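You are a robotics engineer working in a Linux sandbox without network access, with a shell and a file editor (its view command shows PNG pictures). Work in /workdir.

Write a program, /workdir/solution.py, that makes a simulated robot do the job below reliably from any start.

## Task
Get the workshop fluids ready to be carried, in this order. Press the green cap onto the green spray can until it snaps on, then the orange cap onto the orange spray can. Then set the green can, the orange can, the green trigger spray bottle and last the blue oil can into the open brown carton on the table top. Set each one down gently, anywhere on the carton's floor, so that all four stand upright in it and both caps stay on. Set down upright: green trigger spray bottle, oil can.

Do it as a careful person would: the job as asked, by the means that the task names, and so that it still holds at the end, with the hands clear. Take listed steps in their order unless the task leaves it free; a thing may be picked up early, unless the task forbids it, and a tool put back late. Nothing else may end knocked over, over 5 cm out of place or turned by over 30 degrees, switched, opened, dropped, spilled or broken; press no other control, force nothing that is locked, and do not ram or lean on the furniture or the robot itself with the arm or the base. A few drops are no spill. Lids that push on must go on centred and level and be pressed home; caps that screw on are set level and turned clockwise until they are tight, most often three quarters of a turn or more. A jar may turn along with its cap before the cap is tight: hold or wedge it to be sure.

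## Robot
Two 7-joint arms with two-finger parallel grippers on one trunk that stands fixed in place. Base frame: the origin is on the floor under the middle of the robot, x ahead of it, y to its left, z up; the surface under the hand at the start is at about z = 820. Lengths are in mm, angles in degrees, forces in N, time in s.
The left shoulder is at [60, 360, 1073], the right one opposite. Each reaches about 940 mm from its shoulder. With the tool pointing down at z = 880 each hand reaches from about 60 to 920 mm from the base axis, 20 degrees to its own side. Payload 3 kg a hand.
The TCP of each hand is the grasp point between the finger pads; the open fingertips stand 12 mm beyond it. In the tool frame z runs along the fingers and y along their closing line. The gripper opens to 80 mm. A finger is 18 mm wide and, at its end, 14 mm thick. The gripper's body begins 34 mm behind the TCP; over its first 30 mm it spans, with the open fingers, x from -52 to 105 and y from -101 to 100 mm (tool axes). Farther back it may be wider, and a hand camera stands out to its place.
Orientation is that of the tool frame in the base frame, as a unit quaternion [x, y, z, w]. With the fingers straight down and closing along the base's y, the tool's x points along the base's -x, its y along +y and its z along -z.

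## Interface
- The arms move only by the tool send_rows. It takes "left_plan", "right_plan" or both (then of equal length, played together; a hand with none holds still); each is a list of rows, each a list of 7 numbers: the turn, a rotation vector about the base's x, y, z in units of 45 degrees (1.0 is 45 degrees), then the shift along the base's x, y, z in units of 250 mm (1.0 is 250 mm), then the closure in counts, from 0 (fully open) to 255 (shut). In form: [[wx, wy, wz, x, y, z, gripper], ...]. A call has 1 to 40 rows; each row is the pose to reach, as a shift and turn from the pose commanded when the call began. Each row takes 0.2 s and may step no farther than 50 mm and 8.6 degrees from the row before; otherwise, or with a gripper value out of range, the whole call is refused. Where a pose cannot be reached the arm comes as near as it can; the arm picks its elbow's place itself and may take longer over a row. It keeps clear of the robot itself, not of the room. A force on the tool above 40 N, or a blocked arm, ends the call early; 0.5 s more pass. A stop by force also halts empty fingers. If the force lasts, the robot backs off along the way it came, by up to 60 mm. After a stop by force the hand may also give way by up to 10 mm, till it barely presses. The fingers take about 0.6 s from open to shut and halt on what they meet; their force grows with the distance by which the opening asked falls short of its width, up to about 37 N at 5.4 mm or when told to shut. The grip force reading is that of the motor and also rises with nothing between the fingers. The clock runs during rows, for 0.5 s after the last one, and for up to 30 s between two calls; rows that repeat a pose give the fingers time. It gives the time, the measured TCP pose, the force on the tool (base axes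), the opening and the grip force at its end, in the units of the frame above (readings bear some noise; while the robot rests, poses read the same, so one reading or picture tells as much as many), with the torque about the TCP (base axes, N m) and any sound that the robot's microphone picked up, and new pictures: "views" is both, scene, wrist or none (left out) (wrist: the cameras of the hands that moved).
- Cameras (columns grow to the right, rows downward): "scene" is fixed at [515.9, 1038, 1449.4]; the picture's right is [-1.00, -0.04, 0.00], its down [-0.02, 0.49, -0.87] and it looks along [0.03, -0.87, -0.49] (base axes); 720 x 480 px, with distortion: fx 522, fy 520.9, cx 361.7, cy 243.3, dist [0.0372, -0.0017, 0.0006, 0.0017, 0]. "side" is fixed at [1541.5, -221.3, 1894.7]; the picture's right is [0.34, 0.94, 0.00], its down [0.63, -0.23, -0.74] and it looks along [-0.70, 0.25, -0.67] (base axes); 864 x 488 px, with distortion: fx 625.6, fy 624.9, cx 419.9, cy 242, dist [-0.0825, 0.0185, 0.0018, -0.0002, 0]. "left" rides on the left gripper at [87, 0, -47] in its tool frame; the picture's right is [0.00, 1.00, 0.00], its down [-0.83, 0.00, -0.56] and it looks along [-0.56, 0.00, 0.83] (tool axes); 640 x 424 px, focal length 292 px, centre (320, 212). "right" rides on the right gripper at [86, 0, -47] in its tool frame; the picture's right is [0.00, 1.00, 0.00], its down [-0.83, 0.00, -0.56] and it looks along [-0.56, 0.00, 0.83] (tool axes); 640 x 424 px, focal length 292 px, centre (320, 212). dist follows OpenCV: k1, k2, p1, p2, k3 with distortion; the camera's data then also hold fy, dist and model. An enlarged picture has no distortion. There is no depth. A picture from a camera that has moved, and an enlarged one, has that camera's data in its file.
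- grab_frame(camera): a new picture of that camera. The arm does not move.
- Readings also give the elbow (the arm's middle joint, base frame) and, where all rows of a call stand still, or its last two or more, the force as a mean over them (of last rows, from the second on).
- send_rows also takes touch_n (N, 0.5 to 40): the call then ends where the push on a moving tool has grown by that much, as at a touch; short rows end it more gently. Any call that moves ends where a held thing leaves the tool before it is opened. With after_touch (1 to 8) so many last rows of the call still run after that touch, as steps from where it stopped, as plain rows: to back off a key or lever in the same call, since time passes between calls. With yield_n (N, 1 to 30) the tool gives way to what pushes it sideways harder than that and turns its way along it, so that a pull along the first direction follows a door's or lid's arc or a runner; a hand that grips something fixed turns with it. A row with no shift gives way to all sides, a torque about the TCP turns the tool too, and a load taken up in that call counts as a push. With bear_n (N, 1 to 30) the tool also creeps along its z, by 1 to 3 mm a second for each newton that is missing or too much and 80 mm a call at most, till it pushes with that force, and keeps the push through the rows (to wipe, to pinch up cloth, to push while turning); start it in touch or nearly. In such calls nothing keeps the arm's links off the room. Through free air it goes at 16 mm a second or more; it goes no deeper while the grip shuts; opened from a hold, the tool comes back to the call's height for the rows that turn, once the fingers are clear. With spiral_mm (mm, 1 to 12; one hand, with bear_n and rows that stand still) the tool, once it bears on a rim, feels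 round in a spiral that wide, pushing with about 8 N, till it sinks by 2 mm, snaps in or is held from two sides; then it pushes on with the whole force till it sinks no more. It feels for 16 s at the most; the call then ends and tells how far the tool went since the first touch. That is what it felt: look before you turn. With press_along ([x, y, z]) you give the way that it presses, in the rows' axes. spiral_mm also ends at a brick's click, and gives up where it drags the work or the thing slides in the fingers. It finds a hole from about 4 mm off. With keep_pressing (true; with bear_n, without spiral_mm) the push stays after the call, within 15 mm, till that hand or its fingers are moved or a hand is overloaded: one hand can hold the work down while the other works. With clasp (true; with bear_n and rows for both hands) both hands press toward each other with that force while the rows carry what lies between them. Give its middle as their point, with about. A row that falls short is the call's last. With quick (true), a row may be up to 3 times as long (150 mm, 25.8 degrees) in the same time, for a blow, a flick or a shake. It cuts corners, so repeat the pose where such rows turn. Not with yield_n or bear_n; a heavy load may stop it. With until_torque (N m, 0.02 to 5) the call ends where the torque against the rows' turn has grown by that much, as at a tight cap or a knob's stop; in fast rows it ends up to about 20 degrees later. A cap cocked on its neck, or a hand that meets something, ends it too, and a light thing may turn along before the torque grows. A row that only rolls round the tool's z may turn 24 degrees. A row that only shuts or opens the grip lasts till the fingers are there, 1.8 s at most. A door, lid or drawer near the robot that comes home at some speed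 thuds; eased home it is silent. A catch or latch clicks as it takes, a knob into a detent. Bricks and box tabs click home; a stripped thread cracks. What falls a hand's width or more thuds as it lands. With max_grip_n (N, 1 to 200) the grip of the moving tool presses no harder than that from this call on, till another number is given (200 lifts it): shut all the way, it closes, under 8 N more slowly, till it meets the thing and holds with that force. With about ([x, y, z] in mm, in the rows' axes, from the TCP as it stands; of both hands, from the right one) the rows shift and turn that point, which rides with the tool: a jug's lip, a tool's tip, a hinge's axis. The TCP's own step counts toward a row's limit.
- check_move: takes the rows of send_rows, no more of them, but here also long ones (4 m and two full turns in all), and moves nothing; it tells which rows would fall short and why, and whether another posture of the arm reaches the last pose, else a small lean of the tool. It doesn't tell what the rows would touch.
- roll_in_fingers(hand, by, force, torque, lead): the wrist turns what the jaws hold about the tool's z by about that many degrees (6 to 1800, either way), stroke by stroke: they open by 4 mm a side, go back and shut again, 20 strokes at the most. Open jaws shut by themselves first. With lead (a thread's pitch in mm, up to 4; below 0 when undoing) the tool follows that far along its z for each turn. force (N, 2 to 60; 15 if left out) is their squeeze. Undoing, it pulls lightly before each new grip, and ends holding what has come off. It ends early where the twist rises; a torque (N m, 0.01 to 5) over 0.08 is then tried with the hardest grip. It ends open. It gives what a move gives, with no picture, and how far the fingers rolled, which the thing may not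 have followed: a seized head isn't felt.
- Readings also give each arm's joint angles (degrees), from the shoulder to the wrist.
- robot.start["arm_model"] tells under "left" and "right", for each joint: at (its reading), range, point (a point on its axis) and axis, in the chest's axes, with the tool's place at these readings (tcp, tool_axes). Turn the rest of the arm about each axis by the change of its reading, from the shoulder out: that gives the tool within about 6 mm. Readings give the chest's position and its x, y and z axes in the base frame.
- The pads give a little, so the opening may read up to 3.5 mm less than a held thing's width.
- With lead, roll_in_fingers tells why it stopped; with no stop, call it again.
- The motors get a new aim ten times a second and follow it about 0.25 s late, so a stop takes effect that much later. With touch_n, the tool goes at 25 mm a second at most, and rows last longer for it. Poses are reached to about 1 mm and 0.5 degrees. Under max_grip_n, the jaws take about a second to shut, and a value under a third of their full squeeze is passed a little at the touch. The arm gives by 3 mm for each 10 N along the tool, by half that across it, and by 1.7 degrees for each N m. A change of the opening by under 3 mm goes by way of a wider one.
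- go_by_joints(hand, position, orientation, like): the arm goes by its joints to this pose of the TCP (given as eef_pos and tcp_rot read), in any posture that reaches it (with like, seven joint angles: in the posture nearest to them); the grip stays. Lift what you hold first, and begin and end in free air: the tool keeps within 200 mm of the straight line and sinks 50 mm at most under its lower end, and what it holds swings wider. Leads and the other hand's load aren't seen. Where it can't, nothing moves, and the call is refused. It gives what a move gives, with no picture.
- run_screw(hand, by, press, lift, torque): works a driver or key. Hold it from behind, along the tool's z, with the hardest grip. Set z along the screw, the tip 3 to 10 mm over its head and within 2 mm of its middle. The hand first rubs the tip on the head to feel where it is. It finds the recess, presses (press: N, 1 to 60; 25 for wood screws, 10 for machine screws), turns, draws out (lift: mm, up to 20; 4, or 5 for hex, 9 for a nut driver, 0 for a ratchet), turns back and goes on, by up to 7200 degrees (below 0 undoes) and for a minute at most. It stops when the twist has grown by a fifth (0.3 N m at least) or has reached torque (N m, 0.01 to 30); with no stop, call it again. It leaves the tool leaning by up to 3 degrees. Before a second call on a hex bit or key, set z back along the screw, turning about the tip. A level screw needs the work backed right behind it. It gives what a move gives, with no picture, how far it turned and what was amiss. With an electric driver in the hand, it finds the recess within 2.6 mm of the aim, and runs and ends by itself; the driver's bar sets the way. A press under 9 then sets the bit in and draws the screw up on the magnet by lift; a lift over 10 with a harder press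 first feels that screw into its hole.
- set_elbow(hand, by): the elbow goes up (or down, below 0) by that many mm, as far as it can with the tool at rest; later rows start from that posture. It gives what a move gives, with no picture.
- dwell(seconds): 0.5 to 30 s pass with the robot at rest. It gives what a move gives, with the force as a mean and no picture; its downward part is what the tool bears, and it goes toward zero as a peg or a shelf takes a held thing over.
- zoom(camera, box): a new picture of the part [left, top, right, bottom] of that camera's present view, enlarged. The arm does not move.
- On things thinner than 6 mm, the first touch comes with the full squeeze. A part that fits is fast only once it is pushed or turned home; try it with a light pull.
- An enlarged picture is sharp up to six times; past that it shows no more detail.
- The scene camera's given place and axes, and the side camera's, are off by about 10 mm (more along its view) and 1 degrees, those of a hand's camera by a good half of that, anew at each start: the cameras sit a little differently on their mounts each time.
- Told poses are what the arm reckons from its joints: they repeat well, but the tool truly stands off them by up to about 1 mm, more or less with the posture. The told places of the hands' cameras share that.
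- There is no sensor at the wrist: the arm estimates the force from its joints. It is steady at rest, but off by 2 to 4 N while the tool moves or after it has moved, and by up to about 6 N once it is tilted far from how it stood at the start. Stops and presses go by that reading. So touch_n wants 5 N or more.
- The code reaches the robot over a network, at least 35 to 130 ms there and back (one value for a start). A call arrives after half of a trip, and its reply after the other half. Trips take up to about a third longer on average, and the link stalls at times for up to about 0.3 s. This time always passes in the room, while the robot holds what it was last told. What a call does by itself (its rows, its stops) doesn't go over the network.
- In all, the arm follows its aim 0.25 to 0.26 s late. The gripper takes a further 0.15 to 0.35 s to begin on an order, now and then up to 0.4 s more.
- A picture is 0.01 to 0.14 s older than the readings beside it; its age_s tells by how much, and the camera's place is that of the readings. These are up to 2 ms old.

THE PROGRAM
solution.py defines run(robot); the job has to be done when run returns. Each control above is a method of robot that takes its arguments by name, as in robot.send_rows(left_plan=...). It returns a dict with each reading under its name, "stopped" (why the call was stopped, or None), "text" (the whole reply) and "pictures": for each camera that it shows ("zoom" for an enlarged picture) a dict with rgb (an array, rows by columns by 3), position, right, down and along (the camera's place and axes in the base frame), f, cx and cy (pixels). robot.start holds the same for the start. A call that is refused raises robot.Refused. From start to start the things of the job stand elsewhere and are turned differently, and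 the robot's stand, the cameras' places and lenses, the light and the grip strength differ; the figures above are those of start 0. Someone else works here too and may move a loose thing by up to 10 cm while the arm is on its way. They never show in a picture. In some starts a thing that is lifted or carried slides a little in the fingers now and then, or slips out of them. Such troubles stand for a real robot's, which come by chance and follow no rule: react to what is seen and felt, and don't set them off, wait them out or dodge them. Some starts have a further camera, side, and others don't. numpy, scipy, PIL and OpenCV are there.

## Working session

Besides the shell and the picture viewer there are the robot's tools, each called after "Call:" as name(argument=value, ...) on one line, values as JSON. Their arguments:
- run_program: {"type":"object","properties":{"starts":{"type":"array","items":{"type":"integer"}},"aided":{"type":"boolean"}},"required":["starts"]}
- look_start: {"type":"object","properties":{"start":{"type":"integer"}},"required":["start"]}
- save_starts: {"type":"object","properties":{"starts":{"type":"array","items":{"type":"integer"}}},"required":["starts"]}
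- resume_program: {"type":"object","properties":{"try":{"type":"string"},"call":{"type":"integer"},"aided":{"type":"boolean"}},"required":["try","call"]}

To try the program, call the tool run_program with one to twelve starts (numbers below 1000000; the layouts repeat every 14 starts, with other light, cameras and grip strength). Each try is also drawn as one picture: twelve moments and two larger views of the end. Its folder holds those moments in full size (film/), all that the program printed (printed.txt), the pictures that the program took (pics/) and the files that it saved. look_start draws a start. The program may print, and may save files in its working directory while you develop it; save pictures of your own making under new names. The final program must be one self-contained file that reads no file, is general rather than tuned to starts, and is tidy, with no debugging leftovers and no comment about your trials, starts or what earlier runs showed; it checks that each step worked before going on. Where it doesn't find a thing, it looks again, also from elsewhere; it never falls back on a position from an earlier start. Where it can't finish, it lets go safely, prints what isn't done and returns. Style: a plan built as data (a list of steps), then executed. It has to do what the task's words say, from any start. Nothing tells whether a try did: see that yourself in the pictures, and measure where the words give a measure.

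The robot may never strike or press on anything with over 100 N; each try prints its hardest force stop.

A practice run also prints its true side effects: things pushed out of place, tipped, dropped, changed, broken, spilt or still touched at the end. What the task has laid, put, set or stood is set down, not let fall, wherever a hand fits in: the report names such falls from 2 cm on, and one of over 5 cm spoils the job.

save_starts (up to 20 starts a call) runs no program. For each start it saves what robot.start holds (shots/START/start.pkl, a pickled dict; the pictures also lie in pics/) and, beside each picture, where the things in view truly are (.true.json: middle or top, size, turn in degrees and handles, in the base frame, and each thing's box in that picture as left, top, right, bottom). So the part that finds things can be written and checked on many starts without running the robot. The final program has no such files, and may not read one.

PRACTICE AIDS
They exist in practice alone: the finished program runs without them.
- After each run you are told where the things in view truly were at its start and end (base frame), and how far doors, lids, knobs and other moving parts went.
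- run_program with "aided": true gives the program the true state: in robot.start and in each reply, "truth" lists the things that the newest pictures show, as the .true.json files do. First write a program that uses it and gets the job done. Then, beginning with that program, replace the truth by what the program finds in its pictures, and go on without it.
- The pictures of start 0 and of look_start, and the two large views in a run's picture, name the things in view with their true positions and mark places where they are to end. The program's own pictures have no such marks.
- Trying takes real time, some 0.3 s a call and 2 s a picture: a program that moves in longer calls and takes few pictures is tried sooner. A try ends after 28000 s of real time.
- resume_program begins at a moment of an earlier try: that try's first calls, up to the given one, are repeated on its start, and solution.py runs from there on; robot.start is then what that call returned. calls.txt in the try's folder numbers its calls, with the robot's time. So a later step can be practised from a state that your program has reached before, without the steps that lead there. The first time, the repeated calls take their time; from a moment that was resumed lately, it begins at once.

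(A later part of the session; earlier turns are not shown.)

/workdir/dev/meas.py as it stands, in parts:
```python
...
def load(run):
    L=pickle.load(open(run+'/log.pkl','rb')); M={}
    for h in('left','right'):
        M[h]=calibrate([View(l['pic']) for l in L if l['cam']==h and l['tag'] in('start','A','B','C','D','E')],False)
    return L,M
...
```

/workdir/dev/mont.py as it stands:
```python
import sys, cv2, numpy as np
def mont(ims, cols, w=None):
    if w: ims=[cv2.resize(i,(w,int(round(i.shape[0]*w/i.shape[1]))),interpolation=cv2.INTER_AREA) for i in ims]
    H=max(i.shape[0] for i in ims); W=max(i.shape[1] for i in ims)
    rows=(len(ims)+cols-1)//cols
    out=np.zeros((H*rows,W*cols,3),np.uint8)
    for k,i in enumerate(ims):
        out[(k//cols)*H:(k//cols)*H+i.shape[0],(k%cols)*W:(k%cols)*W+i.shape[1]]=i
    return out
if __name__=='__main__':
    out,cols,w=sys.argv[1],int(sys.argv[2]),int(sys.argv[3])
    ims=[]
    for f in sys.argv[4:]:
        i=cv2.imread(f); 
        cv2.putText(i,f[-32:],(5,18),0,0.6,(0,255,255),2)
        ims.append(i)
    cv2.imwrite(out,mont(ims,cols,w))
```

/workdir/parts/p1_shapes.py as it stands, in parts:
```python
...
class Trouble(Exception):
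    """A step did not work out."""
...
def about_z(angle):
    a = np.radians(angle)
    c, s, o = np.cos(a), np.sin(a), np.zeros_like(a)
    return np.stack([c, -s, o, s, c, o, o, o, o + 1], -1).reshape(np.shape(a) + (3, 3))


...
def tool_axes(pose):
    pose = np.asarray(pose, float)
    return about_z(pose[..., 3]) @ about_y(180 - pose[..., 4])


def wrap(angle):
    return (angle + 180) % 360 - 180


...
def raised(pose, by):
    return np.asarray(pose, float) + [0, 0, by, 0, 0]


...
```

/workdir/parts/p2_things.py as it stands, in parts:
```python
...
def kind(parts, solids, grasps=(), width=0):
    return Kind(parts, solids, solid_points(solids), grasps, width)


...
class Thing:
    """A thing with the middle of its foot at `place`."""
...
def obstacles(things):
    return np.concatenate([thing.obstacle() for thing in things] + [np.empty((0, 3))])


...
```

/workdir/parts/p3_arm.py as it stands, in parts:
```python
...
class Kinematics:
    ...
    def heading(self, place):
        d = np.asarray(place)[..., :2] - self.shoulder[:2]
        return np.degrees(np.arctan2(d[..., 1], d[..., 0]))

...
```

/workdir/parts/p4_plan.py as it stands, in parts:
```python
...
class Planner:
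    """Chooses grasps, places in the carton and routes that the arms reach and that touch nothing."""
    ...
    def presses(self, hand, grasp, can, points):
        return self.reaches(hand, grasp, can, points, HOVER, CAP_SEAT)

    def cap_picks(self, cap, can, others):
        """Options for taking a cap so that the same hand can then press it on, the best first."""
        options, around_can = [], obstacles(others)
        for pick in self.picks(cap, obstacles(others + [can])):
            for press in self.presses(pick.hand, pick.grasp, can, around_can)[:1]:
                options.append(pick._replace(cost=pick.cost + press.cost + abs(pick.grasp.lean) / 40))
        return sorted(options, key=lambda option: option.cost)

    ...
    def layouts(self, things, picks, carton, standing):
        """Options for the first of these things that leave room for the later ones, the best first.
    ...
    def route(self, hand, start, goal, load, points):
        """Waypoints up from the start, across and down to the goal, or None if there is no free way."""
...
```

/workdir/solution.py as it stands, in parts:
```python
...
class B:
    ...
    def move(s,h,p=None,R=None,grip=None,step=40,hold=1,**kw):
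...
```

View /workdir/dev/m1.png

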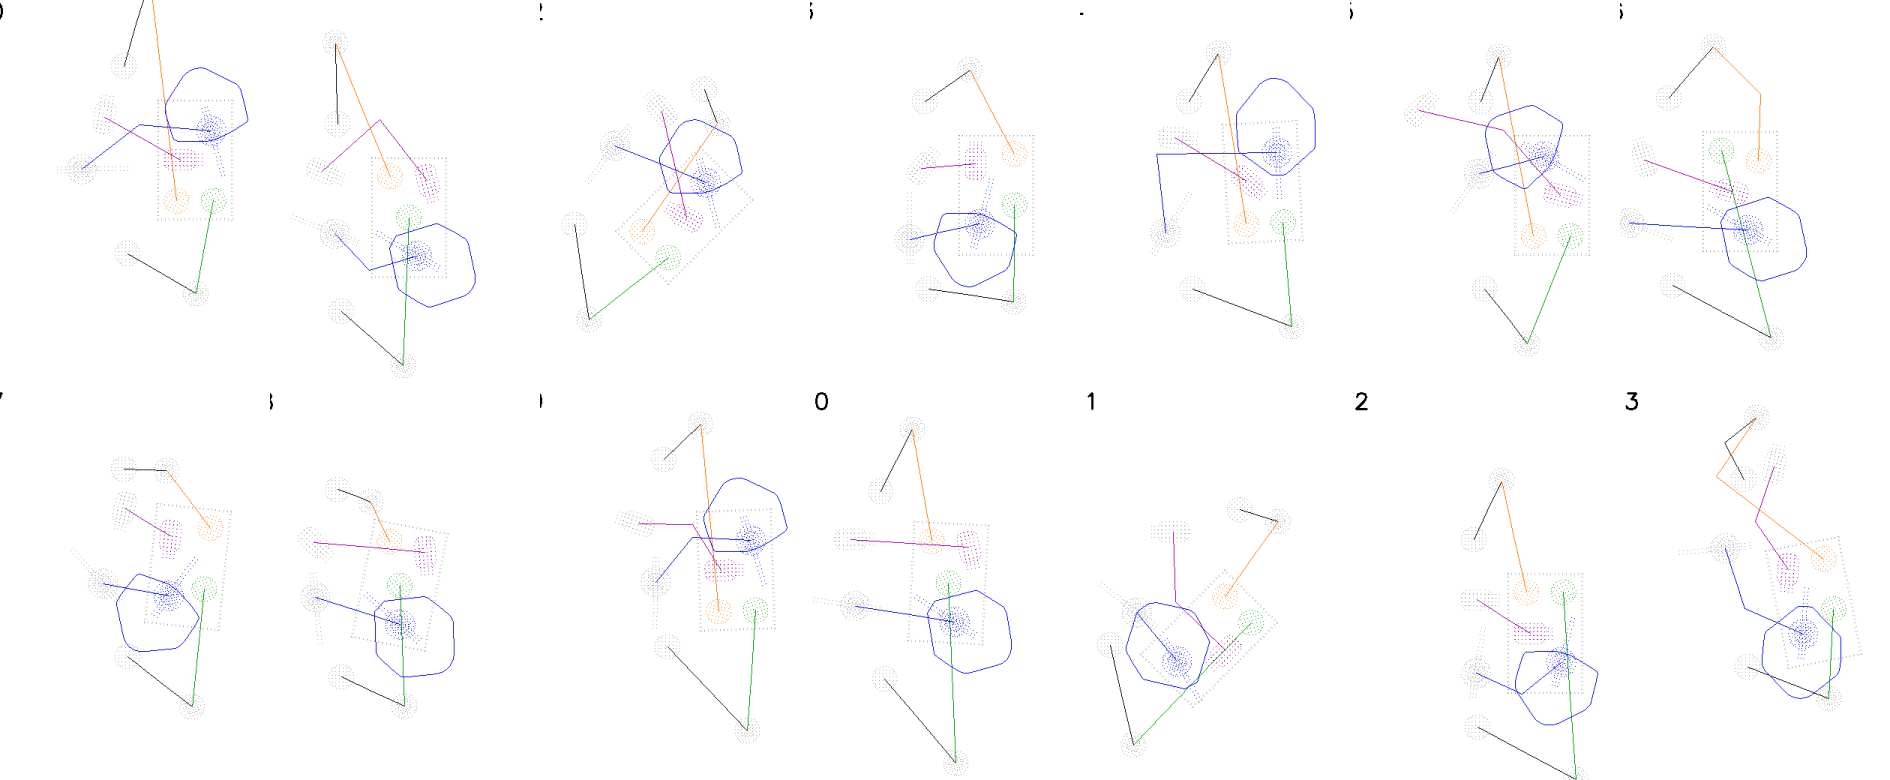

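```bash
cd /workdir; cat > parts/p7_motion.py <<'E'
# ---------------------------------------------------------------- moving

FAST, STEADY, SLOW = 44.0, 34.0, 5.0    # mm a row
SHUT = 255


class Arms:
    """Sends poses to the two arms and keeps their latest readings."""

    def __init__(self, robot, planner):
        self.robot, self.planner = robot, planner
        self.reading = robot.start
        self.closure = {hand: 0 if self.width(hand) > OPEN - 5 else SHUT for hand in SIDES}

    def width(self, hand):
        return self.reading[f"{hand}_grip_width"]

    def frame(self, hand):
        return (np.array(self.reading[f"{hand}_eef_pos"]),
                Rotation.from_quat(self.reading[f"{hand}_tcp_rot"]).as_matrix())

    def pose(self, hand):
        """The measured pose, its yaw wound as the last joint stands."""
        place, axes = self.frame(hand)
        yaw = np.degrees(np.arctan2(-axes[0, 1], axes[1, 1]))
        along = about_z(-yaw) @ axes[:, 2]
        wound = self.planner.arms[hand].heading(place) + SIDES[hand] * self.reading[f"{hand}_joint angles"][6]
        return np.r_[place, wound + wrap(yaw - wound), np.degrees(np.arctan2(along[0], -along[2]))]

    def rows(self, hand, poses):
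        place, axes = self.frame(hand)
        turns = Rotation.from_matrix(tool_axes(poses) @ axes.T).as_rotvec(degrees=True) / 45
        return [[*turn.tolist(), *((pose[:3] - place) / 250).tolist(), self.closure[hand]]
                for turn, pose in zip(turns, np.asarray(poses))]

    def send(self, rows, **options):
        self.reading = self.robot.send_rows(**{f"{hand}_plan": plan for hand, plan in rows.items()}, **options)
        return self.reading["stopped"]

    def glide(self, goals, speed=FAST, **options):
        """Moves hands along straight lines, easing in and out. Returns why it stopped early, if it did."""
        starts = {hand: self.pose(hand) for hand in goals}
        ways = np.array([goals[hand] - starts[hand] for hand in goals])
        steps = max(np.linalg.norm(ways[:, :3], axis=1).max() / speed, np.linalg.norm(ways[:, 3:], axis=1).max() / 7.6)
        if steps > 22:
            halfway = {hand: (starts[hand] + goals[hand]) / 2 for hand in goals}
            return self.glide(halfway, speed, **options) or self.glide(goals, speed, **options)
        paces = np.r_[0.4, np.ones(max(int(np.ceil(steps - 0.8)), 0)), 0.4, 0]
        shares = np.cumsum(paces)[:, None] / paces.sum()
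        return self.send({hand: self.rows(hand, starts[hand] + shares * way) for hand, way in zip(goals, ways)},
                         **options)

    def follow(self, hand, waypoints, speed=FAST):
        """Moves through free air, and raises Trouble if the hand is stopped or falls short."""
        for waypoint in waypoints:
            if np.abs(waypoint - self.pose(hand)).max() < 0.6:
                continue
            stopped = self.glide({hand: waypoint}, speed)
            if not stopped and np.abs(waypoint - self.pose(hand)).max() > 4:
                stopped = self.glide({hand: waypoint}, speed)
            if stopped:
                raise Trouble(f"the {hand} hand was stopped: {stopped}")
            if np.abs(waypoint - self.pose(hand)).max() > 12:
                raise Trouble(f"the {hand} hand fell short of its way")

    def settle(self, hand, pose):
        """Brings the hand to a nearby pose as exactly as it goes."""
        self.follow(hand, [pose], STEADY)
        if np.abs(pose - self.pose(hand)).max() > 0.7:
            self.follow(hand, [pose], STEADY)

    def feel_down(self, hand, pose, force):
        """Goes slowly to a pose and tells whether a touch of this force ended the move."""
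        return bool(self.glide({hand: pose}, SLOW, touch_n=force))

    def grip(self, hand, closure):
        self.closure[hand] = closure
        for _ in range(2):
            self.send({hand: [[0, 0, 0, 0, 0, 0, closure]] * 2})
            if closure or self.width(hand) > OPEN - 2:
                break
        return self.width(hand)

    def heard(self, sound):
        return any(line.startswith("heard") and sound in line for line in self.reading["text"].splitlines())

E
cat > dev/aided_job.py <<'E'
SURVEY = [(620, 230, 1280, 60, -20), (450, 330, 1300, 0, -15), (680, 300, 1220, -165, -5), (600, 420, 1280, -80, -15), (590, 200, 1230, -15, -24)]
PARK = (430, 500, 1220, 0, -10)
def mirrored(pose, hand): return np.array(pose, float) * [1, SIDES[hand], 1, SIDES[hand], 1]
NAMES={'chain lube can':'green can','brake cleaner can':'orange can','empty brake carton':'carton','spray bottle':'spray bottle','oil can':'oil can'}
class Job:
    def __init__(s, robot):
        s.robot=robot; s.planner=Planner(robot.start); s.arms=Arms(robot,s.planner); s.world={}; s.log=[]; s.true={}; s.held=None
        send=s.arms.send
        def spy(rows,**o):
            r=send(rows,**o); s.note(s.arms.reading)
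            l=s.arms.reading; h=list(rows)[0]
            extra=[x for x in l['text'].split('\n') if not x.startswith(('left_','right_','clock','chest','left joints','right joints','stopped'))]
            s.trace.append(f"{l['clock']} {h} {s.arms.pose(h).round(1).tolist()} F{l[h+'_contact_force']} w{l[h+'_grip_width']} {(r or '')[:150]} {extra or ''}")
            if r and 'as much as was asked' not in r: print('STOP',s.trace[-1])
            return r
        s.arms.send=spy; s.trace=[]
        s.note(robot.start)
    def note(s,r):
        for t in r.get('truth') or []:
            n=NAMES.get(t['name'])
            if t['name']=='lid':
                c=[k for k in('green cap','orange cap') if k in s.true]
                if s.held and s.held.endswith(('cap','can')) and s.held!='oil can' and np.linalg.norm(np.array(t['centre'])-s.arms.frame(s.hand)[0])<40: n=s.held.split()[0]+' cap'
                elif len(c)==2: n=min(c,key=lambda k:np.linalg.norm(np.array(s.true[k]['centre'])-t['centre']))
                else: n='green cap' if t['centre'][1]<0 else 'orange cap'
            if n is None: continue
            old=s.true.get(n); s.true[n]=t
            if old and (np.linalg.norm(np.array(old['centre'])-t['centre'])>4 or abs(t['tilt']-old['tilt'])>2) and not(s.held and n.split()[0]==s.held.split()[0] and (n==s.held or n.endswith('cap'))):
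                print('MOVED',r['clock'],n,old['centre'],old['yaw'],'->',t['centre'],t['yaw'],'tilt',t['tilt'],'hands',r['left_eef_pos'],r['right_eef_pos'])
    def thing(s,n):
        t=s.true[n]; off={'oil can':28,'spray bottle':9}.get(n,0); a=np.radians(t['yaw'])
        if t['tilt']>10: raise SystemError('tilted '+n)
        return Thing(n,s.world[n].kind if n in s.world else KINDS[n],np.array([t['centre'][0]+off*np.cos(a),t['centre'][1]+off*np.sin(a),t['foot_top_z'][0]]),t['yaw'])
    def look(s,hand,tag):
        r=s.robot.grab_frame(camera=hand); s.note(r)
        s.log.append(dict(tag=tag,cam=hand,pic=r['pictures'][hand],true=dict(s.true),held=s.held,capped=[n for n,t in s.world.items() if t.kind is CAPPED.get(n)],last={k:v for k,v in s.arms.reading.items() if k not in('pictures','arm_model')}))
        s.trace.append('look '+tag+' '+str([(n,t['centre'],t['tilt']) for n,t in s.true.items() if n==s.held]))
        for n in s.world:
            if n!=s.held: s.world[n]=s.thing(n)
    def survey(s):
        for h in SIDES: s.look(h,'S')
        for k,p in enumerate(SURVEY):
            s.arms.glide({h:mirrored(p,h) for h in SIDES})
            for h in SIDES: s.look(h,'S%d'%k)
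        s.world={n:s.thing(n) for n in KINDS}
    def others(s,*names): return [t for n,t in s.world.items() if n not in names]
    def travel(s,hand,goal,load=None):
        for o in SIDES:
            if o!=hand and np.abs(s.arms.pose(o)-mirrored(PARK,o))[:3].max()>20: s.go(o,mirrored(PARK,o))
        s.go(hand,goal,load)
    def go(s,hand,goal,load=None):
        way=s.planner.route(hand,s.arms.pose(hand),goal,load,obstacles(s.others(load.thing.name) if load else s.others()))
        if way is None: raise Trouble('no way')
        s.arms.follow(hand,way,STEADY if load else FAST)
    def take(s,name,choose):
        for _ in range(4):
            thing=s.world[name]; pick,extra=choose(thing); h=pick.hand
            s.travel(h,raised(pick.pose,HOVER)); s.look(h,'hover '+name)
            d=s.world[name].place-thing.place
            if np.linalg.norm(d)>8: continue
            pose=pick.pose+[*d,0,0]
            if s.arms.feel_down(h,pose,8): print('bumped',s.trace[-1]); s.arms.follow(h,[raised(pose,HOVER)]); continue
            s.look(h,'at '+name)
            if np.linalg.norm(s.world[name].place-thing.place)>8: s.arms.follow(h,[raised(pose,HOVER)]); continue
            s.held=name; s.hand=h
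            w=s.arms.grip(h,SHUT)
            if abs(w-thing.kind.width)>4: print('WIDTH',name,w)
            s.arms.follow(h,[raised(pose,30)],12); s.look(h,'lifted '+name)
            return pick,extra
    def release(s,h):
        s.arms.grip(h,0); s.look(h,'open '+s.held)
        s.arms.follow(h,[raised(s.arms.pose(h),HOVER)],20); n=s.held; s.look(h,'after '+n); s.held=None
    def cap(s,c):
        cap,can=c+' cap',c+' can'
        pick,_=s.take(cap,lambda t:(s.planner.cap_picks(t,s.world[can],s.others(cap,can))[0],None)); h=pick.hand
        for _ in range(4):
            t=s.world[can]; p=s.planner.presses(h,pick.grasp,t,obstacles(s.others(cap,can)))[0].pose
            ahead=about_z(p[3])@[25,0,0]
            s.travel(h,raised(p,HOVER)+[*ahead,0,0],Load(s.world[cap],pick.grasp)); s.look(h,'over '+can)
            if np.linalg.norm(s.world[can].place-t.place)>3: continue
            s.arms.settle(h,raised(p,42)); s.look(h,'close '+can)
            if np.linalg.norm(s.world[can].place-t.place)<3: break
        s.arms.feel_down(h,raised(p,-15),6); z1=s.arms.pose(h)[2]-p[2]; snap=s.arms.heard('snap')
        s.arms.feel_down(h,raised(p,-30),20); snap|=s.arms.heard('snap')
        print(c,'lean',p[4],'touch',round(z1,1),'pressed',round(s.arms.pose(h)[2]-p[2],1),'snap',snap)
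        s.world.pop(cap); s.world[can]=replace(s.world[can],kind=CAPPED[can]); s.release(h)
    def pack(s,name):
        order=['green can','orange can','spray bottle','oil can']; rest=order[order.index(name):]
        def choose(t):
            picks=[s.planner.picks(s.world[n],obstacles(s.others(*rest[:j+1]))) for j,n in enumerate(rest)]
            o=s.planner.layouts([s.world[n] for n in rest],picks,s.world['carton'],s.others('carton',*rest))[0]
            return next(p for p in picks[0] if p[1:3]==o[1:3]),o
        pick,spot=s.take(name,choose); h=pick.hand
        s.travel(h,raised(spot.pose,CARRY),Load(s.world[name],pick.grasp)); s.look(h,'above '+name)
        t=s.true[name]; print(name,'lean',spot.pose[4],'w',s.arms.width(h),'slid',round(s.arms.pose(h)[2]-pick.grasp.height-t['foot_top_z'][0],1),'tilt',t['tilt'],end=' ')
        s.arms.follow(h,[raised(spot.pose,45)],20)
        touched=s.arms.feel_down(h,raised(spot.pose,-12),6)
        print('touch',touched,round(s.arms.pose(h)[2]-spot.pose[2],1))
        s.release(h); s.world[name]=s.thing(name)
def run(robot):
    import pickle,traceback
    j=Job(robot)
    try:
        j.survey(); j.cap('green'); j.cap('orange')
        for n in('green can','orange can','spray bottle','oil can'): j.pack(n)
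        j.travel(j.hand,mirrored(PARK,j.hand))
        for h in SIDES: j.look(h,'end')
    except Exception as e:
        print('FAIL',repr(e)[:200]); j.trace.append(traceback.format_exc())
        robot.dwell(seconds=3)
        for h in('left','right','scene'): j.note(robot.grab_frame(camera=h))
    pickle.dump(j.log,open('log.pkl','wb')); open('trace.txt','w').write('\n'.join(j.trace))
E
cat parts/p[12347]*.py dev/aided_job.py > solution.py
```

```text
(no output)
```

Call:
run_program(starts=[14,15,16,17], aided=true)

```text
start 14: the program ran to its end; ended at 40 s after 33 calls; force stops 0; side effects: none; picture: runs/008_start14/film.png
truly, at the start (base frame, mm): chain lube can middle [792.0, -263.0, 901.0], turned 49.0 degrees; brake cleaner can middle [670.0, 584.0, 901.0], turned -109.0 degrees; empty brake carton middle [790.0, 94.0, 865.0], turned -90.0 degrees; spray bottle middle [550.0, 215.0, 932.0], turned -99.0 degrees; oil can middle [516.0, 69.0, 913.0], turned -179.0 degrees; spray bottle trigger middle [555.0, 246.0, 1000.0], turned to -0.0 degrees (shut 0.0, open 20.0); lid middle [610.0, -156.0, 843.0], turned -90.0 degrees; lid middle [600.0, 344.0, 843.0], turned -90.0 degrees
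truly, at the end (base frame, mm): chain lube can middle [792.0, -263.0, 901.0], turned 49.0 degrees; brake cleaner can middle [670.0, 584.0, 901.0], turned -109.0 degrees; empty brake carton middle [790.0, 94.0, 865.0], turned -90.0 degrees; spray bottle middle [550.0, 215.0, 932.0], turned -99.0 degrees; oil can middle [516.0, 69.0, 913.0], turned -179.0 degrees; lid middle [569.0, -30.0, 843.0], turned 120.0 degrees; spray bottle trigger middle [555.0, 246.0, 1000.0], turned to -0.0 degrees (shut 0.0, open 20.0); slide gauge middle [961.0, -16.0, 826.0], turned -90.0 degrees; lid middle [600.0, 344.0, 843.0], turned -90.0 degrees; sliding jaw middle [978.0, 45.0, 828.0], slid to 0.0 (shut 0.0, open 125.0)
truly, parts that move: spray bottle trigger turns from 0 (shut) to 20 (open) degrees: -0 at the start, -0 to -0 on the way, -0 at the end; sliding jaw slides from 0 (shut) to 125 (open) mm: 0 at the start, 0 to 0 on the way, 0 at the end
STOP 36.5 right [609.8, -156.0, 964.9, 14.7, 0.0] F[-0.8, -0.4, 0.1] w0.0 stopped in row 5 (right hand): the held thing left the tool; the commanded pose is now the measured one 
FAIL Trouble('the right hand was stopped: stopped in row 5 (right hand): the held thing left the tool; the commanded pose is now the measured one')

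start 15: the program ran to its end; ended at 220 s after 152 calls; force stops 0; side effects: none; picture: runs/008_start15/film.png
truly, at the start (base frame, mm): chain lube can middle [625.0, -455.0, 901.0], turned -115.0 degrees; brake cleaner can middle [444.0, 406.0, 901.0], turned 177.0 degrees; empty brake carton middle [640.0, -60.0, 865.0], turned -90.0 degrees; spray bottle middle [418.0, 60.0, 932.0], turned 158.0 degrees; oil can middle [417.0, -93.0, 913.0], turned -22.0 degrees; spray bottle trigger middle [446.0, 48.0, 1000.0], turned to -0.0 degrees (shut 0.0, open 20.0); thru axle middle [760.0, 233.0, 864.0], turned -41.0 degrees; lid middle [460.0, -310.0, 843.0], turned -90.0 degrees; red rebound knob middle [737.0, 310.0, 839.0], turned to 0.0 degrees (shut 0.0, open 180.0); lid middle [450.0, 190.0, 843.0], turned -90.0 degrees; folded tyre middle [698.0, 498.0, 857.0], turned -91.0 degrees
truly, at the end (base frame, mm): chain lube can middle [642.0, -61.0, 904.0], turned -70.0 degrees; brake cleaner can middle [591.0, 48.0, 904.0], turned 148.0 degrees; empty brake carton middle [640.0, -60.0, 865.0], turned -90.0 degrees; spray bottle middle [693.0, 29.0, 935.0], turned 105.0 degrees; oil can middle [637.0, -148.0, 916.0], turned -30.0 degrees
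truly, parts that move: spray bottle trigger turns from 0 (shut) to 20 (open) degrees: -0 at the start, -0 to -0 on the way, -0 at the end; red rebound knob turns from 0 (shut) to 180 (open) degrees: 0 at the start, 0 to 0 on the way, 0 at the end; sliding jaw slides from 0 (shut) to 125 (open) mm: 0 at the start, 0 to 0 on the way, 0 at the end
green lean 0.0 touch 1.1 pressed 0.0 snap True
orange lean 0.0 touch 0.7 pressed 0.5 snap True
green can lean 0.0 w 65.5 slid 0.4 tilt 0 touch True 0.3
orange can lean 0.0 w 64.8 slid 0.8 tilt 1 touch True 0.6
spray bottle lean 0.0 w 24.1 slid 0.0 tilt 0 touch True 0.1
oil can lean -30.0 w 17.1 slid 0.3 tilt 0 touch True 0.3

start 16: the program ran to its end; ended at 214 s after 149 calls; force stops 0; side effects: none; picture: runs/008_start16/film.png
truly, at the start (base frame, mm): chain lube can middle [401.0, -332.0, 901.0], turned 118.0 degrees; brake cleaner can middle [742.0, 191.0, 901.0], turned -26.0 degrees; empty brake carton middle [655.0, -55.0, 865.0], turned -135.0 degrees; spray bottle middle [590.0, 230.0, 932.0], turned -52.0 degrees; oil can middle [453.0, 109.0, 913.0], turned 53.0 degrees; spray bottle trigger middle [571.0, 254.0, 1000.0], turned to -0.0 degrees (shut 0.0, open 20.0); lid middle [708.0, 282.0, 843.0], turned -135.0 degrees; lid middle [362.0, -79.0, 843.0], turned -135.0 degrees
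truly, at the end (base frame, mm): chain lube can middle [613.0, -167.0, 904.0], turned 133.0 degrees; brake cleaner can middle [542.0, -98.0, 904.0], turned -26.0 degrees; empty brake carton middle [655.0, -55.0, 865.0], turned -135.0 degrees; spray bottle middle [654.0, -56.0, 935.0], turned -30.0 degrees; oil can middle [719.0, 6.0, 916.0], turned 105.0 degrees; parts brush middle [580.0, -495.0, 837.0], turned -125.0 degrees; lid middle [613.0, -167.0, 976.0], turned -74.0 degrees
truly, parts that move: spray bottle trigger turns from 0 (shut) to 20 (open) degrees: -0 at the start, -0 to -0 on the way, -0 at the end; sliding jaw slides from 0 (shut) to 125 (open) mm: 0 at the start, 0 to 0 on the way, 0 at the end; red rebound knob turns from 0 (shut) to 180 (open) degrees: 0 at the start, 0 to 0 on the way, 0 at the end
green lean -15.0 touch 1.9 pressed -0.6 snap True
orange lean 28.0 touch 1.3 pressed -1.3 snap True
green can lean -15.0 w 65.7 slid 0.3 tilt 0 touch True 0.2
orange can lean 0.0 w 65.3 slid 0.2 tilt 0 touch True 0.3
spray bottle lean 12.0 w 24.1 slid 0.1 tilt 0 touch True 0.1
oil can lean 30.0 w 17.5 slid 0.1 tilt 1 touch True 0.0

start 17: the program ran to its end; ended at 120 s after 81 calls; force stops 0; side effects: none; picture: runs/008_start17/film.png
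truly, at the start (base frame, mm): chain lube can middle [813.0, -285.0, 901.0], turned -106.0 degrees; brake cleaner can middle [696.0, 334.0, 901.0], turned -170.0 degrees; empty brake carton middle [766.0, 0.0, 865.0], turned -90.0 degrees; spray bottle middle [572.0, 78.0, 932.0], turned -127.0 degrees; oil can middle [536.0, -90.0, 913.0], turned -90.0 degrees; spray bottle trigger middle [591.0, 102.0, 1000.0], turned to -0.0 degrees (shut 0.0, open 20.0); lid middle [586.0, -250.0, 843.0], turned -90.0 degrees; lid middle [576.0, 250.0, 843.0], turned -90.0 degrees
truly, at the end (base frame, mm): chain lube can middle [825.0, -295.0, 901.0], turned -99.0 degrees; brake cleaner can middle [695.0, 334.0, 901.0], turned -170.0 degrees; empty brake carton middle [766.0, 0.0, 865.0], turned -90.0 degrees; spray bottle middle [572.0, 78.0, 932.0], turned -127.0 degrees; oil can middle [536.0, -90.0, 913.0], turned -90.0 degrees; lid middle [825.0, -295.0, 973.0], turned 171.0 degrees; slide gauge middle [937.0, -110.0, 826.0], turned -90.0 degrees; parts brush middle [1060.0, -390.0, 837.0], turned -80.0 degrees; sliding jaw middle [954.0, -49.0, 828.0], slid to 0.0 (shut 0.0, open 125.0); lid middle [695.0, 334.0, 973.0], turned 14.0 degrees; 4 mm hex key middle [1086.0, -80.0, 822.0], turned -90.0 degrees
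truly, parts that move: spray bottle trigger turns from 0 (shut) to 20 (open) degrees: -0 at the start, -0 to -0 on the way, -0 at the end; sliding jaw slides from 0 (shut) to 125 (open) mm: 0 at the start, 0 to 0 on the way, 0 at the end; red rebound knob turns from 0 (shut) to 180 (open) degrees: 0 at the start, 0 to 0 on the way, 0 at the end
green lean 15.0 touch 0.1 pressed 0.0 snap True
orange lean 0.0 touch 1.0 pressed -1.5 snap True
STOP 116.3 right [811.9, -284.6, 1099.4, 45.1, 28.0] F[0.4, 1.0, -1.3] w0.0 stopped in row 5 (right hand): the held thing left the tool; the commanded pose is now the measured one 
FAIL Trouble('the right hand was stopped: stopped in row 5 (right hand): the held thing left the tool; the commanded pose is now the measured one')
```

```bash
cd /workdir; for r in 14 17; do grep -v "^ \|Traceback" runs/008_start$r/trace.txt | tail -9 | cut -c1-200; echo; done; ls runs/008_start14/pics | tail -6; python3 dev/mont.py dev/m1.png 3 560 $(ls runs/008_start14/pics/*.png | tail -2) $(ls runs/008_start17/pics/*.png | tail -1)
```

```text
26.3 right [609.6, -156.8, 932.3, 15.1, 0.1] F[-1.1, 1.0, 0.9] w79.9  
look hover green cap []
30.9 right [610.0, -155.4, 847.2, 15.1, 0.1] F[0.1, -0.6, 0.9] w79.9  
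look at green cap []
32.8 right [610.1, -155.3, 846.7, 15.1, -0.1] F[-0.8, -0.2, -0.4] w65.0  
34.3 right [610.2, -155.9, 877.3, 14.7, 0.1] F[-1.6, 0.0, 0.0] w65.0  
look lifted green cap [('green cap', [610.0, -156.0, 874.0], 0)]
36.5 right [609.8, -156.0, 964.9, 14.7, 0.0] F[-0.8, -0.4, 0.1] w0.0 stopped in row 5 (right hand): the held thing left the tool; the commanded pose is now the measured one 
<run_path>.Trouble: the right hand was stopped: stopped in row 5 (right hand): the held thing left the tool; the commanded pose is now the measured one

105.3 right [811.4, -284.4, 1066.2, 44.7, 28.1] F[0.6, 0.9, -1.2] w80.0  
look hover green can []
110.1 right [812.5, -285.8, 980.8, 45.1, 27.9] F[-1.1, 1.1, -0.2] w80.0  
look at green can []
112.2 right [812.3, -285.5, 980.8, 45.1, 28.0] F[-1.9, 1.0, 0.5] w65.1  
113.8 right [811.7, -284.6, 1011.1, 45.1, 27.9] F[0.6, 1.2, -2.8] w65.1  
look lifted green can [('green can', [812.0, -284.0, 931.0], 0)]
116.3 right [811.9, -284.6, 1099.4, 45.1, 28.0] F[0.4, 1.0, -1.3] w0.0 stopped in row 5 (right hand): the held thing left the tool; the commanded pose is now the measured one 
<run_path>.Trouble: the right hand was stopped: stopped in row 5 (right hand): the held thing left the tool; the commanded pose is now the measured one

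037_left.json
037_left.png
038_right.json
038_right.png
039_scene.json
039_scene.png
```

View /workdir/dev/m1.png

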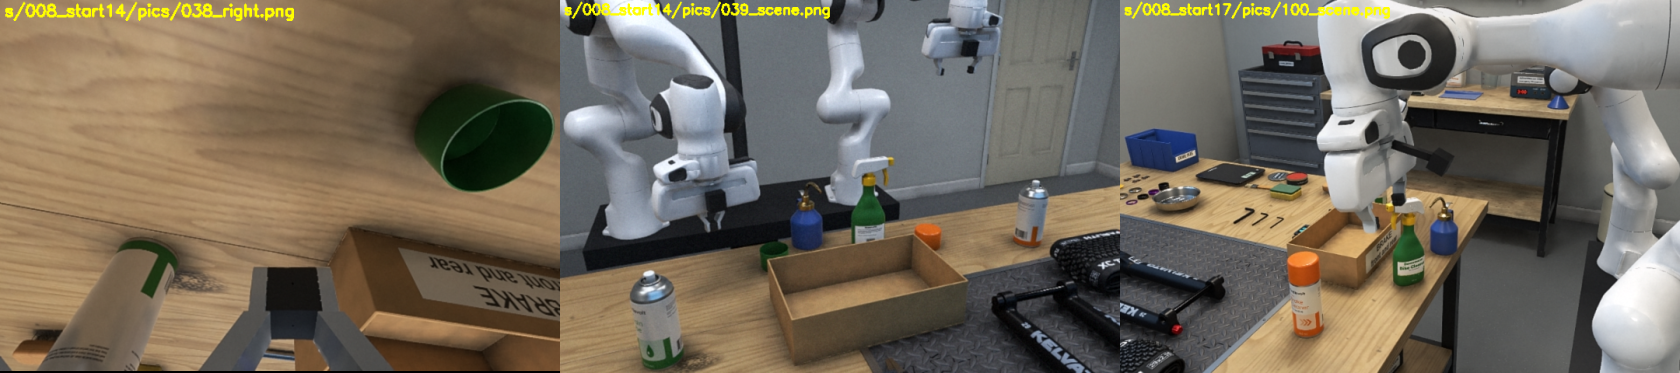

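```bash
cd /workdir; python3 - <<'E'
s=open('dev/aided_job.py').read()
a=s.index('def run(robot):')
s=s[:a]+'''def run(robot):
    import pickle,traceback
    j=Job(robot)
    try:
        j.survey()
        for f,n in [(j.cap,'green'),(j.cap,'orange')]+[(j.pack,n) for n in('green can','orange can','spray bottle','oil can')]:
            for k in range(3):
                try: f(n); break
                except Trouble as e:
                    j.trace.append(traceback.format_exc()); h=j.hand; m=j.held; p=j.world[m].place
                    j.arms.grip(h,0); j.note(robot.dwell(seconds=2))
                    j.arms.follow(h,[np.r_[j.arms.pose(h)[:2],max(j.arms.pose(h)[2],1100),j.arms.pose(h)[3:]]]); j.look(h,'lost '+m); j.note(robot.grab_frame(camera='scene'))
                    t=j.true[m]; print('LOST',m,str(e)[-70:-45],'from',p.round(),'now',t['centre'],t['tilt']); j.held=None
                    j.look(h,'lost '+m)
        j.travel(j.hand,mirrored(PARK,j.hand))
        for h in SIDES: j.look(h,'end')
    except Exception as e:
        print('FAIL',repr(e)[:200]); j.trace.append(traceback.format_exc())
    pickle.dump(j.log,open('log.pkl','wb')); open('trace.txt','w').write('\\n'.join(j.trace))
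'''
s=s.replace("print('STOP',s.trace[-1])","print('STOP',s.trace[-1][:125])")
s=s.replace("print(c,'lean'","if not snap or z1>3: print(c,'lean'")
s=s.replace("t=s.true[name]; print(name,'lean',spot.pose[4],'w',s.arms.width(h),'slid',round(s.arms.pose(h)[2]-pick.grasp.height-t['foot_top_z'][0],1),'tilt',t['tilt'],end=' ')","t=s.true[name]; slid=round(s.arms.pose(h)[2]-pick.grasp.height-t['foot_top_z'][0],1)\n        if slid>2 or t['tilt']>1: print(name,'lean',spot.pose[4],'w',s.arms.width(h),'slid',slid,'tilt',t['tilt'])")
s=s.replace("print('touch',touched","if not touched or abs(s.arms.pose(h)[2]-spot.pose[2])>2: print(name,'touch',touched")
open('dev/aided_job.py','w').write(s)
E
cat parts/p[12347]*.py dev/aided_job.py > solution.py; df -h . | tail -1
```

```text
/dev/vda        252G  1.9G   80G   3% /
```

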